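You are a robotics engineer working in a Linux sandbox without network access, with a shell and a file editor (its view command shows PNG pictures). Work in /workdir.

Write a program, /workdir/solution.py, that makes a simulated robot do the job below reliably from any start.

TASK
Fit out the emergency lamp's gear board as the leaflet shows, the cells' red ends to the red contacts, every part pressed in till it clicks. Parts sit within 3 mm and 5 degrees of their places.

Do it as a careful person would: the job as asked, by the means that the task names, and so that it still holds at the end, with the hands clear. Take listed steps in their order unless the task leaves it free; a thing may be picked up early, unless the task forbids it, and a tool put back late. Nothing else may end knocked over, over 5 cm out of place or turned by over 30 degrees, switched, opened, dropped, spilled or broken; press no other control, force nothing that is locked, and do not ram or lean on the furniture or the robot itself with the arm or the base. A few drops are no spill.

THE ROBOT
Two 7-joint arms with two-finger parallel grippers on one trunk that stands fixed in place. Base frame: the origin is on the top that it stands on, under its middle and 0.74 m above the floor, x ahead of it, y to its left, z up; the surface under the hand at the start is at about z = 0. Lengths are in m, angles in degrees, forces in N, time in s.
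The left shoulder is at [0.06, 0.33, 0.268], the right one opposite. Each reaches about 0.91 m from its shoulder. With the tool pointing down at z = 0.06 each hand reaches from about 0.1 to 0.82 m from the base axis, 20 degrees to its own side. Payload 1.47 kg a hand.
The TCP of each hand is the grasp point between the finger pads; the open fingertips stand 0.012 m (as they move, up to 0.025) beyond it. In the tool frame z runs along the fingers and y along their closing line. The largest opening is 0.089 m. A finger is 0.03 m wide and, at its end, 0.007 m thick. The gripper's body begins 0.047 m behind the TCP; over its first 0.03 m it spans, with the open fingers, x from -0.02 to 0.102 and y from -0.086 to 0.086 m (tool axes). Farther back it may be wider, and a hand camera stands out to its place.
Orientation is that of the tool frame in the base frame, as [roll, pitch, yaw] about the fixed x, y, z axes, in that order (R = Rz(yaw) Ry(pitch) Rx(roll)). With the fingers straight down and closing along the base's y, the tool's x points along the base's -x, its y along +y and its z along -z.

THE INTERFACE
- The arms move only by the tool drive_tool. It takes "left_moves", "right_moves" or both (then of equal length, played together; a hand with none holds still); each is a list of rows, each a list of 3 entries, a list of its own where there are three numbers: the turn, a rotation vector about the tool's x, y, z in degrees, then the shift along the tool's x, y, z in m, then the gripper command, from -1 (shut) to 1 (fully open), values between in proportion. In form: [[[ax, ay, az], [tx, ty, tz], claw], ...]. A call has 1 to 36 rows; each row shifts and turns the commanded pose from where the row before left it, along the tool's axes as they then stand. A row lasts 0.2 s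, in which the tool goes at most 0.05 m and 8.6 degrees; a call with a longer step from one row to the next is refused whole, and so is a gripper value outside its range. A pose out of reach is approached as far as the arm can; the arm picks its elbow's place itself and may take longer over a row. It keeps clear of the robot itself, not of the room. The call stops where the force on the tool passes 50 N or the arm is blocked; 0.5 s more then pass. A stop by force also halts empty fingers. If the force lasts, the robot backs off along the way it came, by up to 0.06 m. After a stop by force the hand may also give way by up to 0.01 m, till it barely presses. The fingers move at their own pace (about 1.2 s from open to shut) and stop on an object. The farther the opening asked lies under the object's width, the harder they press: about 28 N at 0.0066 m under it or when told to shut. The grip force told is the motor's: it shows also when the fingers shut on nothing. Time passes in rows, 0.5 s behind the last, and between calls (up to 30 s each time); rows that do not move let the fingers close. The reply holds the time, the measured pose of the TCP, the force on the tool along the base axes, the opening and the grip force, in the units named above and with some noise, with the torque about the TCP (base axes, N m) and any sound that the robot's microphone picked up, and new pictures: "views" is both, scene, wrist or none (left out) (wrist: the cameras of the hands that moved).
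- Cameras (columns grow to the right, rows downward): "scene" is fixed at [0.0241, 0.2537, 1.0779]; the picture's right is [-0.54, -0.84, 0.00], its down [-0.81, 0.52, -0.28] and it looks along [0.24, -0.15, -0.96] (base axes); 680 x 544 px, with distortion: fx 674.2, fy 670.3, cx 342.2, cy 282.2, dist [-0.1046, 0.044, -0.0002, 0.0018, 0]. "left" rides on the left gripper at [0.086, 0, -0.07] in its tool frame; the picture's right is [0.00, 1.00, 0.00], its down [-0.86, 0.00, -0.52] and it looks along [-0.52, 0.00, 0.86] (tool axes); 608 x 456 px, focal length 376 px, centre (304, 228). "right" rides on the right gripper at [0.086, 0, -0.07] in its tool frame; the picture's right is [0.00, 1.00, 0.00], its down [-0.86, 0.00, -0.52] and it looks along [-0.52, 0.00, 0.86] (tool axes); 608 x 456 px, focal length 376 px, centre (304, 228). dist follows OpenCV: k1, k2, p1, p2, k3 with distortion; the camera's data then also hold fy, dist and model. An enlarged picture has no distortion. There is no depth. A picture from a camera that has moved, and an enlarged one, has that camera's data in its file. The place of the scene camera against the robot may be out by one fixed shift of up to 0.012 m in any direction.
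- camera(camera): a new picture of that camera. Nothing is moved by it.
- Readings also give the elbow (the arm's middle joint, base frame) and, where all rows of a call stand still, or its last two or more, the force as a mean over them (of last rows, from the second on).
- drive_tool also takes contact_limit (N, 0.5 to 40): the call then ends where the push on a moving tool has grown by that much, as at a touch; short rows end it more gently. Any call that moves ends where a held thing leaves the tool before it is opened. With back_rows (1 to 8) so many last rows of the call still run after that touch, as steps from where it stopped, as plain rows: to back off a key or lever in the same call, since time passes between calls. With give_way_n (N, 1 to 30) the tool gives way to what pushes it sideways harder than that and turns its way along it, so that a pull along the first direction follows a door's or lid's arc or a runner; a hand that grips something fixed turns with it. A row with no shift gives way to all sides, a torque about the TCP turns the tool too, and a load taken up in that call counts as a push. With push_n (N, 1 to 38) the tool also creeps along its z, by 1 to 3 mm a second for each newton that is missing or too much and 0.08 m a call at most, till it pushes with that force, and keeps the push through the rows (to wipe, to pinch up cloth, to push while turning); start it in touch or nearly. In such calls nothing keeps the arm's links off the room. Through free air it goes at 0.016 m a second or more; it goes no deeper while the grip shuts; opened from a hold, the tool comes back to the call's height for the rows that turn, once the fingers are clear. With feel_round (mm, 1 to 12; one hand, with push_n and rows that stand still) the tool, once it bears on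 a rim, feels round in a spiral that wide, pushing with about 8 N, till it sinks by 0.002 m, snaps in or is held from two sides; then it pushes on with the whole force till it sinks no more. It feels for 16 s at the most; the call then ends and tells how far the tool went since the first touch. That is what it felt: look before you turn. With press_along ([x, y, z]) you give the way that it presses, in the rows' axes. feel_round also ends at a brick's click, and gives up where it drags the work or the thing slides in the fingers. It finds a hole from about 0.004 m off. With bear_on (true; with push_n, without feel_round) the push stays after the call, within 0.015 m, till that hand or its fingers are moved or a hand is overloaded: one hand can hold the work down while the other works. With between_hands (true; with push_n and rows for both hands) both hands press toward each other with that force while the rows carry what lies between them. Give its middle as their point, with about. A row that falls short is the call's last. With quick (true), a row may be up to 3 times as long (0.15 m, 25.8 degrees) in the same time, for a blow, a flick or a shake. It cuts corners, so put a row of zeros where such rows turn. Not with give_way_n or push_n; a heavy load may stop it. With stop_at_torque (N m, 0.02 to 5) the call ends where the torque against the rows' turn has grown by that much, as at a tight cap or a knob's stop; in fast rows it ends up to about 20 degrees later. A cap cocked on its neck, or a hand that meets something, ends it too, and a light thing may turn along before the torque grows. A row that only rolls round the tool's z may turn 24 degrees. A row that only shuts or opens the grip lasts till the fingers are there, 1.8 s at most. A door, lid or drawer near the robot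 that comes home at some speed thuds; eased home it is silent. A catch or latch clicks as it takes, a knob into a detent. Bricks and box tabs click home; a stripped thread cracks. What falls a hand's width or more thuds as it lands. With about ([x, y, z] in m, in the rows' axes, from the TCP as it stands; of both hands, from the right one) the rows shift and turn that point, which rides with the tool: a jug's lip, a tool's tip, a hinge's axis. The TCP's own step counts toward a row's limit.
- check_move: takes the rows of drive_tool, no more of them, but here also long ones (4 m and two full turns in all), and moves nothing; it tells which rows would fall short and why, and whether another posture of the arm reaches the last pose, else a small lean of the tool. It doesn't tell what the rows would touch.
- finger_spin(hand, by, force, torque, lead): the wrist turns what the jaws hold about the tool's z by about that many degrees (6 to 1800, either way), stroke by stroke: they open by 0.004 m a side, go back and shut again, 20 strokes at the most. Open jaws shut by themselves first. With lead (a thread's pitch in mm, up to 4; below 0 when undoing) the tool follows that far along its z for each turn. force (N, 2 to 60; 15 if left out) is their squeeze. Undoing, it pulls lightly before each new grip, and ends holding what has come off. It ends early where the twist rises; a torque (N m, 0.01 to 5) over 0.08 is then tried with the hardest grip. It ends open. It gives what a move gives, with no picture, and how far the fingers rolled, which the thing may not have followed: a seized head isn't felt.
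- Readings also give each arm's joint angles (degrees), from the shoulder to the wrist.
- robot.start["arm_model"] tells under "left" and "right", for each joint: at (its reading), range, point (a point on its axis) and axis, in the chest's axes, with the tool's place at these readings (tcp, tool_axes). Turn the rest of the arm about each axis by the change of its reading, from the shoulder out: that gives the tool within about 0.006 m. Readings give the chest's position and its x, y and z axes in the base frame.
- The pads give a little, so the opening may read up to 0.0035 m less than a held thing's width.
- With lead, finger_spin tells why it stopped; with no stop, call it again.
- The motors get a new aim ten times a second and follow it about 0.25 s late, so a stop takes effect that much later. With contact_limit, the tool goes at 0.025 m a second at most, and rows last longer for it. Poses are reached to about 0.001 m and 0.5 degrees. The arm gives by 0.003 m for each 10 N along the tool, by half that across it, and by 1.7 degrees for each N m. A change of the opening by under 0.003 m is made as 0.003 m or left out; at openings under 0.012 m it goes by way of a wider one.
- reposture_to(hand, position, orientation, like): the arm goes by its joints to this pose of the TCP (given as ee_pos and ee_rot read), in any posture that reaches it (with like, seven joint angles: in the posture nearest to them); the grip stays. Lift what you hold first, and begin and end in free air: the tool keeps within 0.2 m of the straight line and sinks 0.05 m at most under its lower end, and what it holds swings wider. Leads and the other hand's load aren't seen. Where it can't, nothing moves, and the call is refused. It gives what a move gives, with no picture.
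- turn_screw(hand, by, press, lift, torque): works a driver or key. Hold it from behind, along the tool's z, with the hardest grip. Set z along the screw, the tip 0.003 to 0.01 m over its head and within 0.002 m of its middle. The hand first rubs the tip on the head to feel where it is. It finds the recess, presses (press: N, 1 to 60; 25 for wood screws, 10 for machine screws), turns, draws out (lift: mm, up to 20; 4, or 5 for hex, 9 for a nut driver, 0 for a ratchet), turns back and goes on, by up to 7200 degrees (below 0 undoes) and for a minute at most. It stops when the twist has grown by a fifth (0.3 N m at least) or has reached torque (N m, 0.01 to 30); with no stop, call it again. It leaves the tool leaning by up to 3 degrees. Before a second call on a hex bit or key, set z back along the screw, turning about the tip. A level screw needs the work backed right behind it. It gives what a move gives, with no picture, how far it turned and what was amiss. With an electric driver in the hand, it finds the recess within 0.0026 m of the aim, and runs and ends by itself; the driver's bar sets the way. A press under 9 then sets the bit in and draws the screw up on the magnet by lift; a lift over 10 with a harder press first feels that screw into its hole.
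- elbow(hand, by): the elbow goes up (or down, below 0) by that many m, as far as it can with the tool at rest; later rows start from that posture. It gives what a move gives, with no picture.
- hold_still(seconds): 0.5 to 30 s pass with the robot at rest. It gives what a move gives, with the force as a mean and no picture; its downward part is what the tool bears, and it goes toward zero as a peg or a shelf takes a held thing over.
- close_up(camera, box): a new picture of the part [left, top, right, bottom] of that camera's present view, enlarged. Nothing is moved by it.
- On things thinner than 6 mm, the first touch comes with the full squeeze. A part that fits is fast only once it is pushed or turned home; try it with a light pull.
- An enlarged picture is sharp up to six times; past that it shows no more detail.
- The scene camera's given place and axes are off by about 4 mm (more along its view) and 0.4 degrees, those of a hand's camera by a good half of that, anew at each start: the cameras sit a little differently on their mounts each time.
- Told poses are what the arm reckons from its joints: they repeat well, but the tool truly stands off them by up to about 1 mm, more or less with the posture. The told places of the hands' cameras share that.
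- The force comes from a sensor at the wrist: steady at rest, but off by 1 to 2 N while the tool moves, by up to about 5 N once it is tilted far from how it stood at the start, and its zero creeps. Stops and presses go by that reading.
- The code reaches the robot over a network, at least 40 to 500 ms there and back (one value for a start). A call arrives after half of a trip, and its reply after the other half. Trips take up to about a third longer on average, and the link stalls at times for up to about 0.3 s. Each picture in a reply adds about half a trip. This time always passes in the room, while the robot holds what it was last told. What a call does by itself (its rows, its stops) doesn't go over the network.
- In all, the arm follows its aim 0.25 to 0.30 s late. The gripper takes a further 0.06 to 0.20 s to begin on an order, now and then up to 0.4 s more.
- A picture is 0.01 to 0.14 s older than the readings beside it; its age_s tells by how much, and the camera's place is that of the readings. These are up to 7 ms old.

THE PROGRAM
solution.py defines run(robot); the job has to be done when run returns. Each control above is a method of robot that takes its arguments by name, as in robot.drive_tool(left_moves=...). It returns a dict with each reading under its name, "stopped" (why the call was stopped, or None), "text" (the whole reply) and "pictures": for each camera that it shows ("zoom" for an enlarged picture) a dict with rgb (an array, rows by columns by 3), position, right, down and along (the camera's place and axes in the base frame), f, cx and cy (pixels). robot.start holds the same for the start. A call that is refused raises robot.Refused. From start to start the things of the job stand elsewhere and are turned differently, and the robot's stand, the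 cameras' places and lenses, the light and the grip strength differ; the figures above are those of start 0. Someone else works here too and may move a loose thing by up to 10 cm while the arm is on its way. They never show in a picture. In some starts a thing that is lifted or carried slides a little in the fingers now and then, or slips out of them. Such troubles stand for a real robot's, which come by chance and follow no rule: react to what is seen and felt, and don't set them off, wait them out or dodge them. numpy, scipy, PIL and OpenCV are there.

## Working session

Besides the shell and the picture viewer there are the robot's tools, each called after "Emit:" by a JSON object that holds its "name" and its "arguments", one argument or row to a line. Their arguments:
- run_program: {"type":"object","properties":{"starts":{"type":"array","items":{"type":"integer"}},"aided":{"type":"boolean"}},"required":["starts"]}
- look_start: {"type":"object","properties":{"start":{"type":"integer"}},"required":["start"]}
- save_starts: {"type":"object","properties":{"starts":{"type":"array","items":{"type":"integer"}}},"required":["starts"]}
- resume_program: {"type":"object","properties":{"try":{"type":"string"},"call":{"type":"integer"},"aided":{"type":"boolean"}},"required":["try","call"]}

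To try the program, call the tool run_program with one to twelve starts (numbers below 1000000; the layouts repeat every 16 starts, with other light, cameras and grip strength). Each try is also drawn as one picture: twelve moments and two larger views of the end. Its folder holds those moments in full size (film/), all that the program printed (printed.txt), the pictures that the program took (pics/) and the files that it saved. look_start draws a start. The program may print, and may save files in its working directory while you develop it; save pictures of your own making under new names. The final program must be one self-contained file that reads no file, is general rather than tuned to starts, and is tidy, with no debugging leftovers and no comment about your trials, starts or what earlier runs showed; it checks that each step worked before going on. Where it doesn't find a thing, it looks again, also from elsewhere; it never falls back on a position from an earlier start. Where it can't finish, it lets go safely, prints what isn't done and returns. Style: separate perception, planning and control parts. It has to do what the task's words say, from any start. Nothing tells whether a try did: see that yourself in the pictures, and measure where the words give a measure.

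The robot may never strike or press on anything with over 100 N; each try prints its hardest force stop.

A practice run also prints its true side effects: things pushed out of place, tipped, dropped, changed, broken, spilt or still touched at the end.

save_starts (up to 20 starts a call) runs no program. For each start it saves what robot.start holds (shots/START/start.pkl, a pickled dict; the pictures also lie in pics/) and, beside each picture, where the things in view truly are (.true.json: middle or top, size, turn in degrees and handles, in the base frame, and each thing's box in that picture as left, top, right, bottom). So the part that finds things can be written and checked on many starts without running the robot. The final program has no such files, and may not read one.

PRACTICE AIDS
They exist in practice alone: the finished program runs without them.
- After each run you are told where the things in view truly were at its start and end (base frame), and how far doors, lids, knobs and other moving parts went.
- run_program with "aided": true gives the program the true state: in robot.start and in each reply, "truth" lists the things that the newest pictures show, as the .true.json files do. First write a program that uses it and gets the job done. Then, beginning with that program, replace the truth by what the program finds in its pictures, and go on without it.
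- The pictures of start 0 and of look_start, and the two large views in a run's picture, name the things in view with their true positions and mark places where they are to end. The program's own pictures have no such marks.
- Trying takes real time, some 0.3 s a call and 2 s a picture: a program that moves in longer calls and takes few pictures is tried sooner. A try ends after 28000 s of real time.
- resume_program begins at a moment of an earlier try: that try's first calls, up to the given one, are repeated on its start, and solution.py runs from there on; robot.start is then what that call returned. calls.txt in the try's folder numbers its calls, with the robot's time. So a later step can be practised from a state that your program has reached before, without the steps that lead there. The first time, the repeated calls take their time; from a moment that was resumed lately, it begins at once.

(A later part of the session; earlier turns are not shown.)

```bash
cd /workdir; cat src/35_bench* src/40_robot*
```

```text
# =============================================================================
# Perception: what is known of the bench
# =============================================================================

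MAP_STEP, MAP_CORNER = 5 * MM, np.array([-0.1, -0.8])
MAP = np.stack(np.meshgrid(np.arange(200), np.arange(340), 0, indexing="ij"), -1)[:, :, 0] * MAP_STEP
MAP[..., :2] += MAP_CORNER
WORK_AREA = np.array([[-0.03, -0.62], [0.66, 0.72]])
SEARCH_GRID = MAP[::5, ::5].reshape(-1, 3)
SHARP_RANGE = 0.42  # the farthest distance at which small parts can be told apart

# Until the leaflet has been seen, all the room in which it may stand is kept clear.
LEAFLET_ZONE = Solid(apply(shift(0.44), LEAFLET.corners * [1.3, 1.7, 1]))


def map_values(grid, points):
    index = np.rint((points[..., :2] - MAP_CORNER) / MAP_STEP).astype(int).clip(0, np.array(grid.shape) - 1)
    return grid[index[..., 0], index[..., 1]]


def nearness(place, spread):
    """For each point of the search grid, 1 at the place, falling off round it."""
    return np.exp(-norm((SEARCH_GRID - place) / spread) ** 2)


def large_patches(mask, least):
    _, labels, stats, _ = cv2.connectedComponentsWithStats(mask.astype(np.uint8), connectivity=4)
    return mask & (stats[:, cv2.CC_STAT_AREA] > least)[labels]


def behind_balls(balls, eye, points):
    """Which points have a ball between them and the eye."""
    rays, centres = unit(points - eye), balls[:, :3] - eye
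    along = (rays @ centres.T).clip(0, norm(points - eye)[:, None])
    return (norm(centres) ** 2 - 2 * along * (rays @ centres.T) + along ** 2 < balls[:, 3] ** 2).any(1)


def locate_leaflet(table, pale):
    """The leaflet, if the maps show a pale strip of its width with table before and beside it."""
    def strip(depths, sides):
        return np.array([[x, y * LEAFLET_HALF_WIDTH, 0] for x in depths for y in sides])

    across, ends = np.linspace(-0.975, 0.975, 14), (0.01, 0.025, 0.04)
    x, y, heading = np.meshgrid(np.arange(0.38, 0.6, MAP_STEP), np.arange(-0.25, 0.25, MAP_STEP), np.arange(-10, 11, 2))
    poses = shift(x.ravel(), y.ravel()) @ turn("z", heading.ravel() * DEG)
    inside = map_values(pale & ~table, apply(poses, strip((0.006, 0.025), across))).mean(1)
    poses, inside = poses[inside > 0.7], inside[inside > 0.7]
    before, left, right = (map_values(table, apply(poses, points)).mean(1)
                           for points in (strip([-0.005], across), strip(ends, [1.03]), strip(ends, [-1.03])))
    scores = (4 * inside + 2 * before + left + right) * (before > 0.4) * (left > 0.3) * (right > 0.3)
    return LEAFLET.moved(poses[scores.argmax()]) if scores.any() else None


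class Bench:
    """The board, the loose parts, the leaflet and the walls, as the views so far have shown them."""

    def __init__(self):
        self.steps_done = 0
        self.board, self.loose, self.leaflet = None, [], LEAFLET_ZONE
        self.astray = set()                              # kinds of which one may lie on its side
        self.walls = np.array([0.65, 0.50])              # the room is free at least up to this x and y
        self.table, self.pale, self.bare = np.zeros((3, *MAP.shape[:2]), bool)
        self.unsearched = np.ones(len(SEARCH_GRID))

    @property
    def leaflet_seen(self):
        return self.leaflet is not LEAFLET_ZONE

    @property
    def kinds_left(self):
        return list(dict.fromkeys(seat.kind for seat in SEATS[self.steps_done:]))

    def parts(self, kind):
        return [thing for thing in self.loose if thing.kind is kind]

    def may_lie_at(self, points):
        """Where a thing can lie at all."""
        inside = ((points[..., :2] > WORK_AREA[0]) & (points[..., :2] < WORK_AREA[1])).all(-1)
        return inside & (self.leaflet.distance(points + [0, 0, 0.02]) > 0)

    def things_besides(self, *things):
        return [other for other in [self.board] + self.loose if other and other not in things]

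    def lies_in(self, seat, thing):
        """Whether a part lies so in its seat that a push takes it home."""
        home = upright_over(self.board.pose @ seat.pose, thing)
        offset = thing.place - place_of(home)
        return norm(offset[:2]) < 2 * MM and offset[2] < seat.kind.guided_from and gap_between(home, thing.pose)[1] < 5 * DEG

    def take_in(self, view, robot_balls, busy_with=()):
        """Brings everything up to date with a whole picture; while a part is in work, only the board."""
        view.block_where(lambda eye, points: behind_balls(robot_balls, eye, points))
        if not self.leaflet_seen:
            self._chart(view)
            self.leaflet = locate_leaflet(self.table, self.pale) or LEAFLET_ZONE
        view.block_where(lambda eye, points: self.leaflet.entry(eye, points, inset=-6 * MM) < 1)
        self._chart(view)
        self._track_board(view, busy_with)
        if not busy_with:
            self._track_parts(view)
            self._mark_searched(view)

    def _chart(self, view):
        pixels, near = view.project(MAP), norm(MAP - view.eye) < 0.6
        green, tray = (view.read(large_patches(view.masks[colour] & view.free, 12000), pixels) & near
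                       for colour in ("green", TRAY_COLOUR))
        self.bare = np.where(view.read(view.free, pixels) & near, green, self.bare)
        self.table |= green | tray
        self.pale |= view.read(view.masks["white"] & view.free, pixels) & near
        for axis in (0, 1):
            spanned = np.flatnonzero(self.table.sum(1 - axis) > 20)
            self.walls[axis] = np.max(MAP_CORNER[axis] + spanned * MAP_STEP, initial=self.walls[axis])

    def _track_board(self, view, others):
        if self.board:
            if view.share_shown(self.board) < (0.15 if others else 0.4):
                return
            board = fit([view], self.board, leeway(2, 0.3, 0.2, 1), 4 * MM, others)
            if board.trust > 0.65:
                self.board = board
                return
            note("board lost", round(board.trust, 2), view.share_shown(self.board))
            self.lose_board()
        found = detect(view, (board_after(self.steps_done),), others, wanted=self.may_lie_at)
        self.board = found[0] if found and found[0].trust > 0.5 else None
        if self.board:
            self.loose = [thing for thing in self.loose if self.board.distance(thing.place) > 25 * MM]

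    def _track_parts(self, view):
        def well_shown(thing):
            return view.share_shown(thing) > 0.9 and view.depth(thing.place) < SHARP_RANGE

        board = [self.board] if self.board else []
        expected = [thing for thing in self.loose if well_shown(thing)]
        for thing in expected:
            thing.trust /= 2
        for thing in detect(view, self.kinds_left, board, expected, self.may_lie_at, self.astray):
            rivals = [other for other in self.loose + board if thing.overlaps(other)]
            if not rivals or well_shown(thing) and self.board not in rivals:
                self.loose = [other for other in self.loose if other not in rivals] + [thing]
        self.loose = [thing for thing in self.loose if thing.trust > 0.3 and self.may_lie_at(thing.place)]

    def _mark_searched(self, view):
        pixels, near = view.project(SEARCH_GRID), view.depth(SEARCH_GRID) < SHARP_RANGE
        inner = cv2.erode(view.free.astype(np.uint8), np.ones((41, 41), np.uint8), borderValue=0) > 0
        self.unsearched[view.read(np.ones_like(view.free), pixels) & near] *= 0.6
        self.unsearched[view.read(inner, pixels) & near] *= 0.05

    def worth_searching(self):
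        return self.unsearched * self.may_lie_at(SEARCH_GRID) * (SEARCH_GRID[:, :2] < self.walls + 0.1).all(1)

    def search_again(self, place):
        """Makes the whole bench worth another look, most of all round this place."""
        self.unsearched = 0.3 + 5 * nearness(place, 0.13)

    def lose_board(self):
        """Notes that the board is no longer where it was."""
        self.search_again(self.board.place)
        self.board = None

    def give_up(self, thing):
        """Notes that a part is no longer where it was."""
        self.loose = [other for other in self.loose if other is not thing]
        self.astray.add(thing.kind)
        self.search_again(thing.place)

    def note_step_done(self):
        self.steps_done += 1
        self.board = replace(self.board, kind=board_after(self.steps_done))
        self.loose = [thing for thing in self.loose if thing.kind in self.kinds_left]

    def is_clear(self, points, gap, ignored=()):
        """Whether all the points keep this far from the things on the bench."""
        return all(norm(points - thing.place).min() > gap + thing.kind.shape.radius or thing.distance(points).min() > gap
                   for thing in self.things_besides(*ignored))

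    def free_spots(self, radius):
        """A few places with bare table all round them, those in easy reach of both arms first."""
        room = ndimage.distance_transform_edt(self.bare, MAP_STEP)
        spots = SEARCH_GRID[(map_values(room, SEARCH_GRID) > radius) & (np.abs(SEARCH_GRID[:, 0] - 0.3) < 0.17)]
        spots = [spot for spot in spots if self.may_lie_at(spot) and self.is_clear(spot[None] + [0, 0, 5 * MM], radius)]
        chosen = []
        for spot in sorted(spots, key=lambda spot: norm(spot - [0.35, 0, 0]) - 2 * min(map_values(room, spot), 0.09)):
            if len(chosen) < 4 and all(norm(spot - other) > 0.07 for other in chosen):
                chosen.append(spot)
        return chosen


# =============================================================================
# Planning: the arms, the room, and the ways through it
# =============================================================================

SIDES = ("left", "right")
POINTING_DOWN = turn("x", np.pi)
UPPER_ARM = np.array([0.0525, 0.0, 0.293])
FOREARM = np.array([-0.0775, 0.0, 0.3425])
WRIST = np.array([-0.076, 0.0, 0.2473])

# Capsules round the right arm's links as (link, one end, other end, radius); link 7 is the tool.
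LINK_CAPSULES = [
    (0, (0, 0, -0.268), (0, 0, -0.06), 0.048),
    (0, (0, 0, -0.31), (0, 0, -0.31), 0.082),
    (1, (0, -0.008, 0), (0, 0.03, 0), 0.050),
    (2, (0, 0.075, 0), (0, 0.075, 0.09), 0.048),
    (2, (0, 0.06, 0.11), (0, 0, 0.16), 0.046),
    (3, (0, 0, 0.19), (0.0525, 0, 0.293), 0.048),
    (4, (0, -0.07, 0), (-0.0775, -0.06, 0.07), 0.047),
    (4, (-0.0775, -0.03, 0.08), (-0.0775, 0, 0.16), 0.044),
    (5, (0, -0.01, -0.15), (0, -0.07, -0.09), 0.040),
    (5, (0, -0.07, -0.05), (0, -0.06, 0), 0.040),
    (6, (0, -0.02, 0), (-0.076, 0, 0), 0.042),
    (6, (-0.076, 0, -0.02), (-0.076, 0, 0.08), 0.044),
    (7, (0, -0.012, -0.115), (0, 0.012, -0.115), 0.042),
    (7, (0, -0.025, -0.075), (0, 0.025, -0.075), 0.028),
    (7, (0.045, 0, -0.10), (0.086, 0, -0.075), 0.021),
]
TRUNK_CAPSULES = [
    ((0, 0, 0.0), (0, 0, 0.035), 0.054),
    ((0.048, 0.015, 0.068), (-0.11, 0.015, 0.068), 0.020),
    ((0.048, -0.015, 0.068), (-0.11, -0.015, 0.068), 0.020),
    ((0, 0, 0.08), (-0.20, 0, 0.80), 0.028),
]
TRUNK_BALLS = np.vstack([capsule_balls(*capsule) for capsule in TRUNK_CAPSULES])
HAND_BALLS = np.vstack([capsule_balls(*capsule) for link, *capsule in LINK_CAPSULES if link == 7])
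FINGER_WIDTH = 31 * MM


def tip_reach(opening):
    """How far the fingertips stand beyond the TCP; they swing forward as they shut."""
    return np.sqrt(0.055 ** 2 - (opening / 2 - 0.009) ** 2) - 0.030


def finger_solids(opening):
    """The fingers in the tool frame: plate, backing, knuckle and link of each."""
    tip, inner = tip_reach(opening) / MM, opening / 2 / MM
    return [block(0, side * (inner + (near + far) / 2), width, far - near, tip - top, tip - bottom)
            for side in (-1, 1)
            for width, near, far, bottom, top in ((31, 0, 7, 0, 38), (17, 7, 13, 8, 38), (29, 2, 19, 38, 70),
                                                  (18, 19, 48, 48, 85))]


def finger_balls(opening):
    tip, inner = tip_reach(opening), opening / 2
    return np.array([[0, side * (inner + out), tip - up, radius] for side in (-1, 1)
                     for out, up, radius in ((0.003, 0.014, 0.016), (0.008, 0.038, 0.017), (0.020, 0.068, 0.023))])


def hand_pose(position, heading, lean=0.0):
    """A tool pointing down, its camera on the heading's side; a positive lean lifts the camera."""
    return shift(*position) @ turn("z", heading) @ POINTING_DOWN @ turn("y", lean)


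class Chain:
    """Kinematics and outline of one arm. The left arm mirrors the right one."""

    def __init__(self, side, start):
        model = start["arm_model"][side]
        self.mirror = np.sign(model["axis"][0][2])
        self.signs = np.array([self.mirror, 1] * 3 + [self.mirror])
        self.shoulder = np.add(model["point"][0], start["chest position"])
        self.limits = np.array(model["range"]) * DEG
        balls = [(link, ball * [1, self.mirror, 1, 1])
                 for link, *capsule in LINK_CAPSULES for ball in capsule_balls(*capsule)]
        self.ball_links = np.array([link for link, _ in balls])
        self.link_balls = np.array([ball for _, ball in balls])

    def frames(self, joints):
        """The frames of the foot, the six links and the tool, for one posture or many."""
        a = np.moveaxis(np.asarray(joints) * self.signs, -1, 0)
        steps = [turn("z", a[0]), turn("y", a[1]), turn("z", a[2]), shift(*UPPER_ARM) @ turn("y", a[3]),
                 shift(*FOREARM) @ turn("z", a[4]), turn("y", a[5]), shift(*WRIST) @ turn("z", a[6] + np.pi)]
        foot = np.broadcast_to(shift(*self.shoulder), steps[0].shape)
        return np.stack(list(itertools.accumulate(steps, np.matmul, initial=foot)), -3)

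    def tool(self, joints):
        return self.frames(joints)[..., 7, :, :]

    def balls(self, joints, extra):
        """Centres, radii and link numbers of the outline, with extra balls given in the tool frame."""
        balls, links = np.vstack([self.link_balls, extra]), np.r_[self.ball_links, np.full(len(extra), 7)]
        frames = self.frames(joints)[..., links, :3, :]
        return np.einsum("...kij,kj->...ki", frames[..., :3], balls[:, :3]) + frames[..., 3], balls[:, 3], links

    def allows(self, joints):
        """Which postures keep off the joints' stops and have the elbow up."""
        margins = np.array([7, 7, 7, 1.7, 7, 7, 12]) * DEG
        within = ((joints > self.limits[:, 0] + margins) & (joints < self.limits[:, 1] - margins)).all(1)
        return within & (np.abs(joints[:, [0, 2, 4]]) < np.array([140, 110, 70]) * DEG).all(1) & (joints[:, 5] > -40 * DEG)

    def followed(self, joints, pose):
        """The postures that these become as the tool goes to a pose nearby, and which of them get there."""
        for _ in range(4):
            frames = self.frames(joints)[:, 1:]
            axes = np.where(np.arange(7)[:, None] % 2, frames[..., :3, 1], frames[..., :3, 2]) * self.signs[:, None]
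            rates = np.concatenate([np.cross(axes, place_of(frames[:, 6:]) - place_of(frames)), axes], -1)
            misses = np.c_[place_of(pose) - place_of(frames[:, 6]),
                           Rotation.from_matrix(pose[:3, :3] @ np.swapaxes(frames[:, 6, :3, :3], 1, 2)).as_rotvec()]
            joints = joints + (rates @ np.linalg.solve(np.swapaxes(rates, 1, 2) @ rates + 1e-5 * np.eye(6), misses[..., None]))[..., 0]
        return joints, self.allows(joints) & (norm(misses) < 2 * MM)

    def postures(self, pose):
        """The elbow-up postures that reach a pose, sampled along the last joint."""
        a7 = np.arange(-174, 175, 2) * DEG
        wrist = pose @ turn("z", -np.pi - a7) @ shift(*-WRIST)
        span = place_of(wrist) - self.shoulder
        upper, fore = norm(UPPER_ARM), norm(FOREARM)
        bend = (norm(span) ** 2 - upper ** 2 - fore ** 2) / (2 * upper * fore)
        a4 = (np.arccos(np.clip(bend, -1, 1)) + np.arctan2(UPPER_ARM[0], UPPER_ARM[2])
              - np.arctan2(FOREARM[0], FOREARM[2]))
        from_elbow = apply(turn("y", -a4), UPPER_ARM) + FOREARM
        from_wrist = np.einsum("nji,nj->ni", wrist[:, :3, :3], span)
        square = from_elbow[:, 0] ** 2 - from_wrist[:, 1] ** 2
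        across = np.sign(from_elbow[:, 0]) * np.sqrt(np.maximum(square, 0))
        found = []
        for reach in (across, -across):
            a6 = wrap(np.arctan2(reach, from_elbow[:, 2]) - np.arctan2(from_wrist[:, 0], from_wrist[:, 2]))
            a5 = wrap(np.arctan2(0, from_elbow[:, 0]) - np.arctan2(from_wrist[:, 1], reach))
            rest = wrist @ turn("y", -a6) @ turn("z", -a5) @ turn("y", -a4)
            for way in (1, -1):
                a1 = np.arctan2(way * rest[:, 1, 2], way * rest[:, 0, 2])
                a2 = way * np.arccos(np.clip(rest[:, 2, 2], -1, 1))
                a3 = np.arctan2(way * rest[:, 2, 1], -way * rest[:, 2, 0])
                joints = np.stack([a1, a2, a3, a4, a5, a6, a7], 1) * self.signs
                found.append(joints[(np.abs(bend) < 0.98) & (square > 0)])
        joints = np.vstack(found)
        return joints[self.allows(joints)]
```

```bash
cd /workdir; cat src/45_planner*
```

```text
FULL_OPENING, SHUT = 0.0888, 0.0
RELEASE_GAP = 5 * MM
CARRY_HEIGHT = 0.068   # of the lowest point of the hand and its load
TRANSIT_FLOOR = 0.050  # nothing on the bench is higher
LEANS = np.arange(-30, 61, 15) * DEG


class Setback(Exception):
    """A step went wrong in a way that another try may put right."""


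@dataclass(eq=False)
class Grasp:
    thing: Thing
    hold: np.ndarray  # the tool's pose in the part's frame
    width: float
    lean: float
    cost: float

    def __post_init__(self):
        self.pose = self.thing.pose @ self.hold


@dataclass(eq=False)
class Transfer:
    """How an arm takes a part to a goal, with the postures from which it goes down at either end."""
    arm: "Arm"
    grasp: Grasp
    opening: float
    goal: np.ndarray
    over_part: np.ndarray
    over_goal: np.ndarray
    cost: float
    to_seat: bool = False


@lru_cache(maxsize=64)
def finger_points(opening):
    solids = finger_solids(opening)
    return np.vstack([np.r_[solid.corners, solid.edges(4 * MM)[:, 0], solid.spots(6 * MM)[:, 0]] for solid in solids[:3] + solids[4:7]])


@lru_cache(maxsize=None)
def bearing_points(kind, axis):
    """The points of a part on which pads that close along this axis can bear."""
    body = kind.shape.solids[0].corners
    on_line = kind.round_about not in (None, axis)
    return np.array(list(itertools.product(*(
        [0.0] if k == axis or on_line and k != kind.round_about
        else np.arange(body[:, k].min() + 1 * MM, body[:, k].max(), (1 if on_line else 2) * MM) for k in range(3)))))


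def levelled(thing):
    """A round part that lies on its side, rolled so that one of its axes is level."""
    axis = thing.kind.round_about
    if axis is None or abs(thing.pose[2, axis]) > 0.7:
        return thing.pose
    return thing.pose @ turn("xyz"[axis], np.arctan2(-thing.pose[2, (axis + 1) % 3], thing.pose[2, (axis + 2) % 3]))


def grasps_of(thing, leans=LEANS, offsets=np.linspace(-1, 1, 9)):
    """The ways to pinch a part from above, with the fingertips clear of what it stands on."""
    kind, size = thing.kind, thing.kind.shape.size
    roll = inverse(thing.pose) @ levelled(thing)
    upward = (thing.pose @ roll)[2, :3]
    top = np.abs(upward).argmax()
    up = np.eye(3)[top] * np.sign(upward[top])
    depth = size[top] / 2 - (kind.grip_height if up[2] > 0 else 2.5 * MM)
    spins = turn("z", np.array([0, 30, 60]) * DEG) if kind.round_about == top else [roll]
    for axis in (k for k in range(3) if k != top and size[k] < 0.07):
        points, tip = bearing_points(kind, axis), tip_reach(size[axis])
        farthest = max(0.35 * size[3 - top - axis], 13 * MM)
        for closing, lean, offset in itertools.product(np.outer((1, -1), np.eye(3)[axis]), leans, offsets):
            ahead, low_corner = np.cross(up, closing), max(FINGER_WIDTH / 2 * abs(np.sin(lean)) - kind.let_go_at / 2, 0)
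            hold = make_pose(Rotation.from_matrix(np.transpose([ahead, closing, -up])), ahead * offset * farthest + up * (low_corner - depth))
            hold = hold @ turn("y", lean) @ shift(z=-tip)
            x, _, z = apply(inverse(hold), points).T
            borne = ((np.abs(x) < FINGER_WIDTH / 2) & (z < tip - 1.5 * MM)).sum()
            if borne >= 8:
                awkward = axis != 1 and kind.round_about != top
                cost = abs(lean) / (15 * DEG) + 1.2 * abs(offset) + 12 / min(borne, 24) + 2 * awkward
                yield from (Grasp(thing, spin @ hold, size[axis], lean, cost) for spin in spins)


def load_balls(load):
    """Balls round a part that is given in the tool frame."""
    size = load.kind.shape.size
    radius = norm(np.sort(size)[:2]) / 2
    end = np.eye(3)[size.argmax()] * max(size.max() / 2 - 0.6 * radius, 0)
    return capsule_balls(apply(load.pose, end), apply(load.pose, -end), radius)


def hand_balls(opening, load=None):
    return np.vstack([finger_balls(opening), load_balls(load)]) if load else finger_balls(opening)


def at_carry_height(tool, opening, load=None):
    points = np.vstack([finger_points(opening)] + ([apply(load.pose, load.kind.shape.corners)] if load else []))
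    return raised(tool, CARRY_HEIGHT - apply(tool, points)[:, 2].min())


def looking_at(target, distance, heading, lean):
    """The tool pose from which the camera has the target a little above the middle of its picture."""
    tool = hand_pose((0, 0, 0), heading, lean)
    return shift(*(target - apply(tool @ CAMERA_MOUNT, unit([0, -0.1, 1]) * distance))) @ tool


def discomfort(joints):
    """How far postures are from those that the arm keeps to by itself."""
    bent = np.abs(joints) / DEG
    return bent[:, 2] / 200 + bent[:, 4] / 60 + np.maximum(bent[:, 6] - 135, 0) / 30


def joint_travel(first, second):
    return norm((first - second) * [1, 1, 0.7, 1, 0.5, 0.5, 0.3])


class Planner:
    """Chooses grasps, postures, viewpoints and routes that keep clear of the room and of the robot."""

    def __init__(self, bench, arms, scene_camera):
        self.bench, self.arms = bench, arms
        self.fixed_balls = np.vstack([TRUNK_BALLS, np.r_[scene_camera, 0.09]])
        self.random = np.random.default_rng(0)
        self.failed_grasps = []
        self.parked = {}
        for arm in arms:
            outward = np.sign(arm.chain.shoulder[1])
            joints = arm.chain.postures(hand_pose(arm.chain.shoulder + [0.22, 0.04 * outward, 0.26], 0.0))
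            self.parked[arm] = joints[discomfort(joints).argmin()]

    def other(self, arm):
        return self.arms[1 - self.arms.index(arm)]

    def robot_balls(self, looking):
        """All of the robot that can get in the way of this arm's camera."""
        rows = [TRUNK_BALLS]
        for arm in self.arms:
            centres, radii, links = arm.chain.balls(arm.joints, finger_balls(arm.width))
            rows.append(np.c_[centres, radii][(links < 6) | (arm is not looking)])
        return np.vstack(rows)

    def room(self, arm, joints, extra, hand_floor=TRANSIT_FLOOR, other_joints=None):
        """For each posture, the room to spare at the walls, the bench, the leaflet, the rest, and the arm itself."""
        centres, radii, links = arm.chain.balls(joints, extra)
        other = self.other(arm)
        other_balls = other.chain.balls(self.parked[other] if other_joints is None else other_joints,
                                        finger_balls(FULL_OPENING))
        obstacles = np.vstack([self.fixed_balls, np.c_[other_balls[0], other_balls[1] + 0.02]])
        moving = centres[:, links > 1]
        apart = cdist(moving.reshape(-1, 3), obstacles[:, :3]) - obstacles[:, 3]
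        gaps = np.array([(self.bench.walls - moving[..., :2]).min(-1) - 0.03,
                         moving[..., 2] - np.where(links[links > 1] < 7, TRANSIT_FLOOR, hand_floor),
                         self.bench.leaflet.distance(moving) - 0.012,
                         apart.min(1).reshape(moving.shape[:2]) - 0.005]) - radii[links > 1]
        first, second = np.nonzero(links[:, None] - links > np.where(links[:, None] == 7, 1, 2))
        itself = norm(centres[:, first] - centres[:, second]) - radii[first] - radii[second] - 0.005
        return np.c_[gaps.min(-1).T, itself.min(-1)]

    def posture(self, arm, tool, extra, down_to=None):
        """The best posture for a pose and its cost, or None; the arm must be free to go straight down to another."""
        lowest, floor = (tool, TRANSIT_FLOOR) if down_to is None else (down_to, -1.0)
        found = arm.chain.postures(lowest)
        found = found[discomfort(found).argsort()[:48:2]]
        rounds = [(found[:1], 0), (found[1:], 0)]
        if arm.is_near(tool):
            present, reached = arm.chain.followed(arm.joints[None], lowest)
            rounds.insert(0, (present[reached], -1.5))
        best = None, np.inf
        for lower, bonus in rounds:
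            if len(lower) and discomfort(lower).min() + bonus < best[1] - 0.05:
                upper, reached = arm.chain.followed(lower, tool)
                high, low = self.room(arm, upper, extra), self.room(arm, lower, extra, hand_floor=floor)
                room = np.delete(np.minimum(high, low), 1, axis=1).min(1)
                cost = discomfort(lower) + bonus + np.maximum(0.025 - room, 0) * 60
                cost[~reached | (room < 0) | (low[:, 1] < 0)] = np.inf
                best = min(best, (upper[cost.argmin()], cost.min()), key=lambda choice: choice[1])
        return best if np.isfinite(best[1]) else None

    def hand_fits(self, tool, opening, ignored=()):
        """Whether the hand at this pose keeps off the table and the things on it."""
        tips, body = apply(tool, finger_points(opening)), apply(tool, HAND_BALLS[:, :3])
        if tips[:, 2].min() < 1 * MM or (body[:, 2] - HAND_BALLS[:, 3]).min() < 14 * MM:
            return False
        low = body[:, 2] - HAND_BALLS[:, 3] < TRANSIT_FLOOR
        return self.bench.is_clear(tips, 1.2 * MM, ignored) and all(
            self.bench.is_clear(centre[None], radius, ignored) for centre, radius in zip(body[low], HAND_BALLS[low, 3]))

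    def work_posture(self, arm, tool, opening, load=None):
        """The posture at carry height from which the arm goes down to this pose, and its cost, or None."""
        return self.posture(arm, at_carry_height(tool, opening, load), hand_balls(opening, load), down_to=tool)

    def posture_over(self, arm, tool):
        """The posture from which the arm can lower its load to this pose and let go of it there."""
        posture = self.work_posture(arm, tool, arm.width + RELEASE_GAP, arm.load)
        if not posture:
            raise Setback("it can't be brought there as it is held")
        return posture[0]

    def resting_place(self, arm):
        """A pose on bare table for the part that the arm holds and the posture over it; failing that, straight down."""
        held, options = arm.held, []
        upward = levelled(held)[2, :3]
        level, _ = Rotation.align_vectors([0, 0, 1], levelled(held)[:3, np.abs(upward).argmax()] * np.sign(upward[np.abs(upward).argmax()]))
        pose = make_pose(level * Rotation.from_matrix(held.pose[:3, :3]), (0, 0, 0))
        pose = raised(pose, -apply(pose, held.kind.shape.corners)[:, 2].min())
        for spot, heading in itertools.product(self.bench.free_spots(held.kind.shape.radius + 25 * MM), circle(8)):
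            goal = shift(*spot) @ turn("z", heading) @ pose
            posture = self.work_posture(arm, goal @ inverse(arm.load.pose), arm.width, arm.load)
            if posture:
                options.append((posture[1] + joint_travel(arm.joints, posture[0]), goal, posture[0]))
        below = raised(held.pose, -apply(held.pose, held.kind.shape.corners)[:, 2].min())
        return min(options, key=lambda option: option[0], default=(0, below, arm.joints))[1:]

    def press_posture(self, arm, top):
        """An arm, a pose that has its shut fingertips on this point, and the posture over it; the nearest first."""
        options = [(2 * (presser is not arm) + abs(lean) / 8 + abs(spin) / 90, presser, lean * DEG, spin * DEG)
                   for presser in self.arms for lean in (0, 15, -15, 30) for spin in range(-150, 181, 30)]
        best, choice = np.inf, None
        for cost, presser, lean, spin in sorted(options, key=lambda option: option[0]):
            tool = hand_pose(top, heading_of(arm.aim) + spin, lean) @ shift(np.sign(lean) * FINGER_WIDTH / 2, 0, -tip_reach(SHUT))
            posture = cost + 1 < best and self.hand_fits(raised(tool, 1 * MM), SHUT) and self.work_posture(presser, tool, SHUT)
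            if posture and cost + posture[1] < best:
                best, choice = cost + posture[1], (presser, tool, posture[0])
        if choice is None:
            raise Setback("no hand gets at its top")
        return choice

    def views_round(self, arm, target, distance):
        """Postures that look at a target from three sides, in the order in which the wrist passes them."""
        found = [self.posture(arm, looking_at(target, distance, heading, 10 * DEG), finger_balls(FULL_OPENING))
                 for heading in circle(18)]
        postures = sorted((posture[0] for posture in found if posture), key=lambda joints: joints[6] * -np.sign(arm.joints[6] or 1))
        return [postures[k * len(postures) // 6] for k in (1, 3, 5)] if len(postures) >= 3 else postures

    def search_view(self, interest):
        """The arm and the posture from which a camera sees most of what is of interest, or None."""
        targets = [np.array([x, y, 0]) for x in np.arange(0.1, 0.55, 0.1) for y in np.arange(-0.5, 0.65, 0.1)]
        tools = np.array([looking_at(target, 0.33, heading, 20 * DEG) for target in targets for heading in circle(8)])
        x, y, depth = np.moveaxis(apply(inverse(tools @ CAMERA_MOUNT), SEARCH_GRID), -1, 0)
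        seen = (depth < SHARP_RANGE) & (np.abs(x) < 0.75 * depth) & (y > -0.55 * depth) & (y < 0.12 * depth)
        gains = seen @ interest * self.random.uniform(0.85, 1, len(tools))
        choices = []
        for index in np.argsort(-gains):
            for arm in self.arms:
                posture = self.posture(arm, tools[index], finger_balls(FULL_OPENING))
                if posture:
                    effort = posture[1] + joint_travel(arm.joints, posture[0]) + 2 * self.other(arm).at_work
                    choices.append((gains[index] / (8 + effort), arm, posture[0]))
            if len(choices) >= 10:
                break
        return max(choices, key=lambda choice: choice[0])[1:] if choices else None

    def route(self, arm, goal):
        """Postures that lead the arm to the goal, nowhere with less room than at either end or than is ample."""
        start, extra = arm.joints, hand_balls(arm.width, arm.load)

        def room(joints):
            return self.room(arm, joints, extra, other_joints=self.other(arm).joints)

        def free(first, second):
            count = 2 + int(joint_travel(first, second) / (2 * DEG))
            return (room(np.linspace(first, second, count)) > least).all()

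        least = np.minimum(room(np.array([start, goal])).min(0) - 3 * MM, [0.01, 0.0, 0.02, 0.02, 0.01])
        if free(start, goal):
            return [goal]
        count = 300
        shares = self.random.uniform(-0.3, 1.3, (count, 2)).clip(0, 1)[:, [0, 0, 0, 0, 0, 0, 1]]
        detours = self.random.normal(size=(count, 7)) * self.random.uniform(3, 35, (count, 1)) * DEG
        detours[:, 5] = detours[:, 5] / 3 - detours[:, 1] - detours[:, 3]
        nodes = (start + shares * (goal - start) + detours).clip(*(arm.chain.limits + [8 * DEG, -8 * DEG]).T)
        nodes = np.vstack([start, goal, nodes[(room(nodes) > least + 5 * MM).all(1)][:90]])
        lengths, checked = joint_travel(nodes[:, None], nodes) + 0.15, set()
        while True:
            before = dijkstra(lengths, indices=1, return_predecessors=True)[1]
            if before[0] < 0:
                raise Setback(f"no free way for the {arm.side} arm")
            path = [0]
            while path[-1] != 1:
                path.append(before[path[-1]])
            for first, second in zip(path, path[1:]):
                if (first, second) not in checked and not free(nodes[first], nodes[second]):
                    lengths[first, second] = lengths[second, first] = 0
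                    break
                checked.add((first, second))
            else:
                return list(nodes[path[1:]])


class TransferSearch:
    """Looks for the best way to bring a part to its seat, straight or by way of a new grasp."""

    def __init__(self, planner, seat):
        self.planner, self.bench, self.kind = planner, planner.bench, seat.kind
        self.seat_poses = raised(self.bench.board.pose @ seat.pose, seat.kind.let_go_at) @ seat.kind.alike
        self.known = {}

    def best(self, may_detour):
        """The best transfer of any of the loose parts that fit the seat, or None."""
        things, arms = self.bench.parts(self.kind), self.planner.arms
        grasps = [grasp for thing in things for grasp in grasps_of(thing)]
        for grasp in grasps:
            failures = sum(np.all(np.less(gap_between(grasp.pose, pose), (5 * MM, 10 * DEG)))
                           for pose in self.planner.failed_grasps)
            grasp.cost += 2 * (1 - grasp.thing.trust) + 3 * failures
        for jostling in (False, True):
            direct = self._cheapest(self._to_seat(grasps), arms, jostling)
            if direct and (direct.cost < 6 or not may_detour):
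                return replace(direct, to_seat=True)
            detour = self._cheapest(self._to_table(grasps), arms, jostling)
            if direct or detour:
                return detour if not direct or detour and detour.cost < direct.cost else replace(direct, to_seat=True)
        return None

    def _to_seat(self, grasps):
        return [(grasp.cost, grasp, self.seat_poses) for grasp in grasps if tilt_of(levelled(grasp.thing)) < 35 * DEG]

    def _onward_cost(self, pose):
        """What it would cost to bring the part to its seat from this pose on the table."""
        grasps = [grasp for grasp in grasps_of(Thing(self.kind, pose), [0.0], [0, 1]) if grasp.cost < 2]
        onward = self._cheapest(self._to_seat(grasps), self.planner.arms, jostling=True)
        return min(onward.cost, 5) if onward else 5

    def _to_table(self, grasps):
        """Ways to set a part down on bare table, turned toward upright; it may topple the last few degrees."""
        kind, options = self.kind, []
        spots = self.bench.free_spots(kind.shape.radius + 25 * MM)
        places = [shift(*spot) @ turn("z", heading) for spot in spots for heading in circle(12)]
        onward = [0 if kind.round_about == 2 else self._onward_cost(raised(place, kind.shape.size[2] / 2)) for place in places]
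        topple = (30 if kind.round_about == 2 else 12) * DEG
        for grasp, swing in itertools.product(grasps, (0, np.pi / 2, -np.pi / 2, np.pi / 2 - topple, topple - np.pi / 2)):
            if not LEANS[0] - 4 * DEG < grasp.lean + swing < LEANS[-1] + 4 * DEG:
                continue
            resting = hand_pose((0, 0, 0), 0.0, grasp.lean + np.sign(swing) * np.pi / 2) @ inverse(grasp.hold)
            tool = hand_pose((0, 0, 0), 0.0, grasp.lean + swing)
            part, quarters_left = tool @ inverse(grasp.hold), round(tilt_of(resting) / (np.pi / 2))
            bottom = apply(part, kind.shape.corners)[:, 2].min()
            lowest = min(bottom, apply(tool, finger_points(grasp.width))[:, 2].min() - 2 * MM)
            cost = grasp.cost + (bottom - lowest) / (2 * MM) + (0 < abs(swing) < np.pi / 2) + 12 * quarters_left
            part = turn("z", 0 if quarters_left else -heading_of(resting)) @ shift(-part[0, 3], -part[1, 3], -lowest) @ part
            options += [(cost + later, grasp, [place @ part]) for place, later in zip(places, onward)]
        return options

    def _once(self, function, tool, *arguments):
        key = (function, tool.round(4).tobytes(), *arguments)
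            self.known[key] = function(tool, *arguments)

    def _opening(self, tool, grasp, jostling):
        ignored = self.bench.loose if jostling else [grasp.thing]
        return next((grasp.width + gap for gap in (14 * MM, 8 * MM)
                     if self.planner.hand_fits(tool, grasp.width + gap, ignored)), None)

    def _posture(self, tool, arm, opening):
        return self.planner.work_posture(arm, tool, opening)

    def _cheapest(self, options, arms, jostling):
        """Among the cheapest workable options of (cost, grasp, goals), the one that suits an arm best."""
        best, limit = None, np.inf
        for cost, grasp, goals in sorted(options, key=lambda option: option[0]):
            if cost > limit:
                break
            opening = self._once(self._opening, grasp.pose, grasp, jostling)
            for arm in arms if opening else ():
                over_part = self._once(self._posture, grasp.pose, arm, opening)
                for goal in goals if over_part else ():
                    tool, release = goal @ grasp.hold, grasp.width + RELEASE_GAP
                    over_goal = self._once(self._posture, tool, arm, release)
                    if over_goal and self._once(self.planner.hand_fits, tool, release, (grasp.thing,)):
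                        way = joint_travel(arm.joints, over_part[0]) + joint_travel(over_part[0], over_goal[0])
                        total = cost + over_part[1] + over_goal[1] + 0.3 * way + (opening < grasp.width + 10 * MM)
                        limit = min(limit, max(cost + 0.2, total - 2))
                        if best is None or total < best.cost:
                            best = Transfer(arm, grasp, opening, goal, over_part[0], over_goal[0], total)
        return best
```

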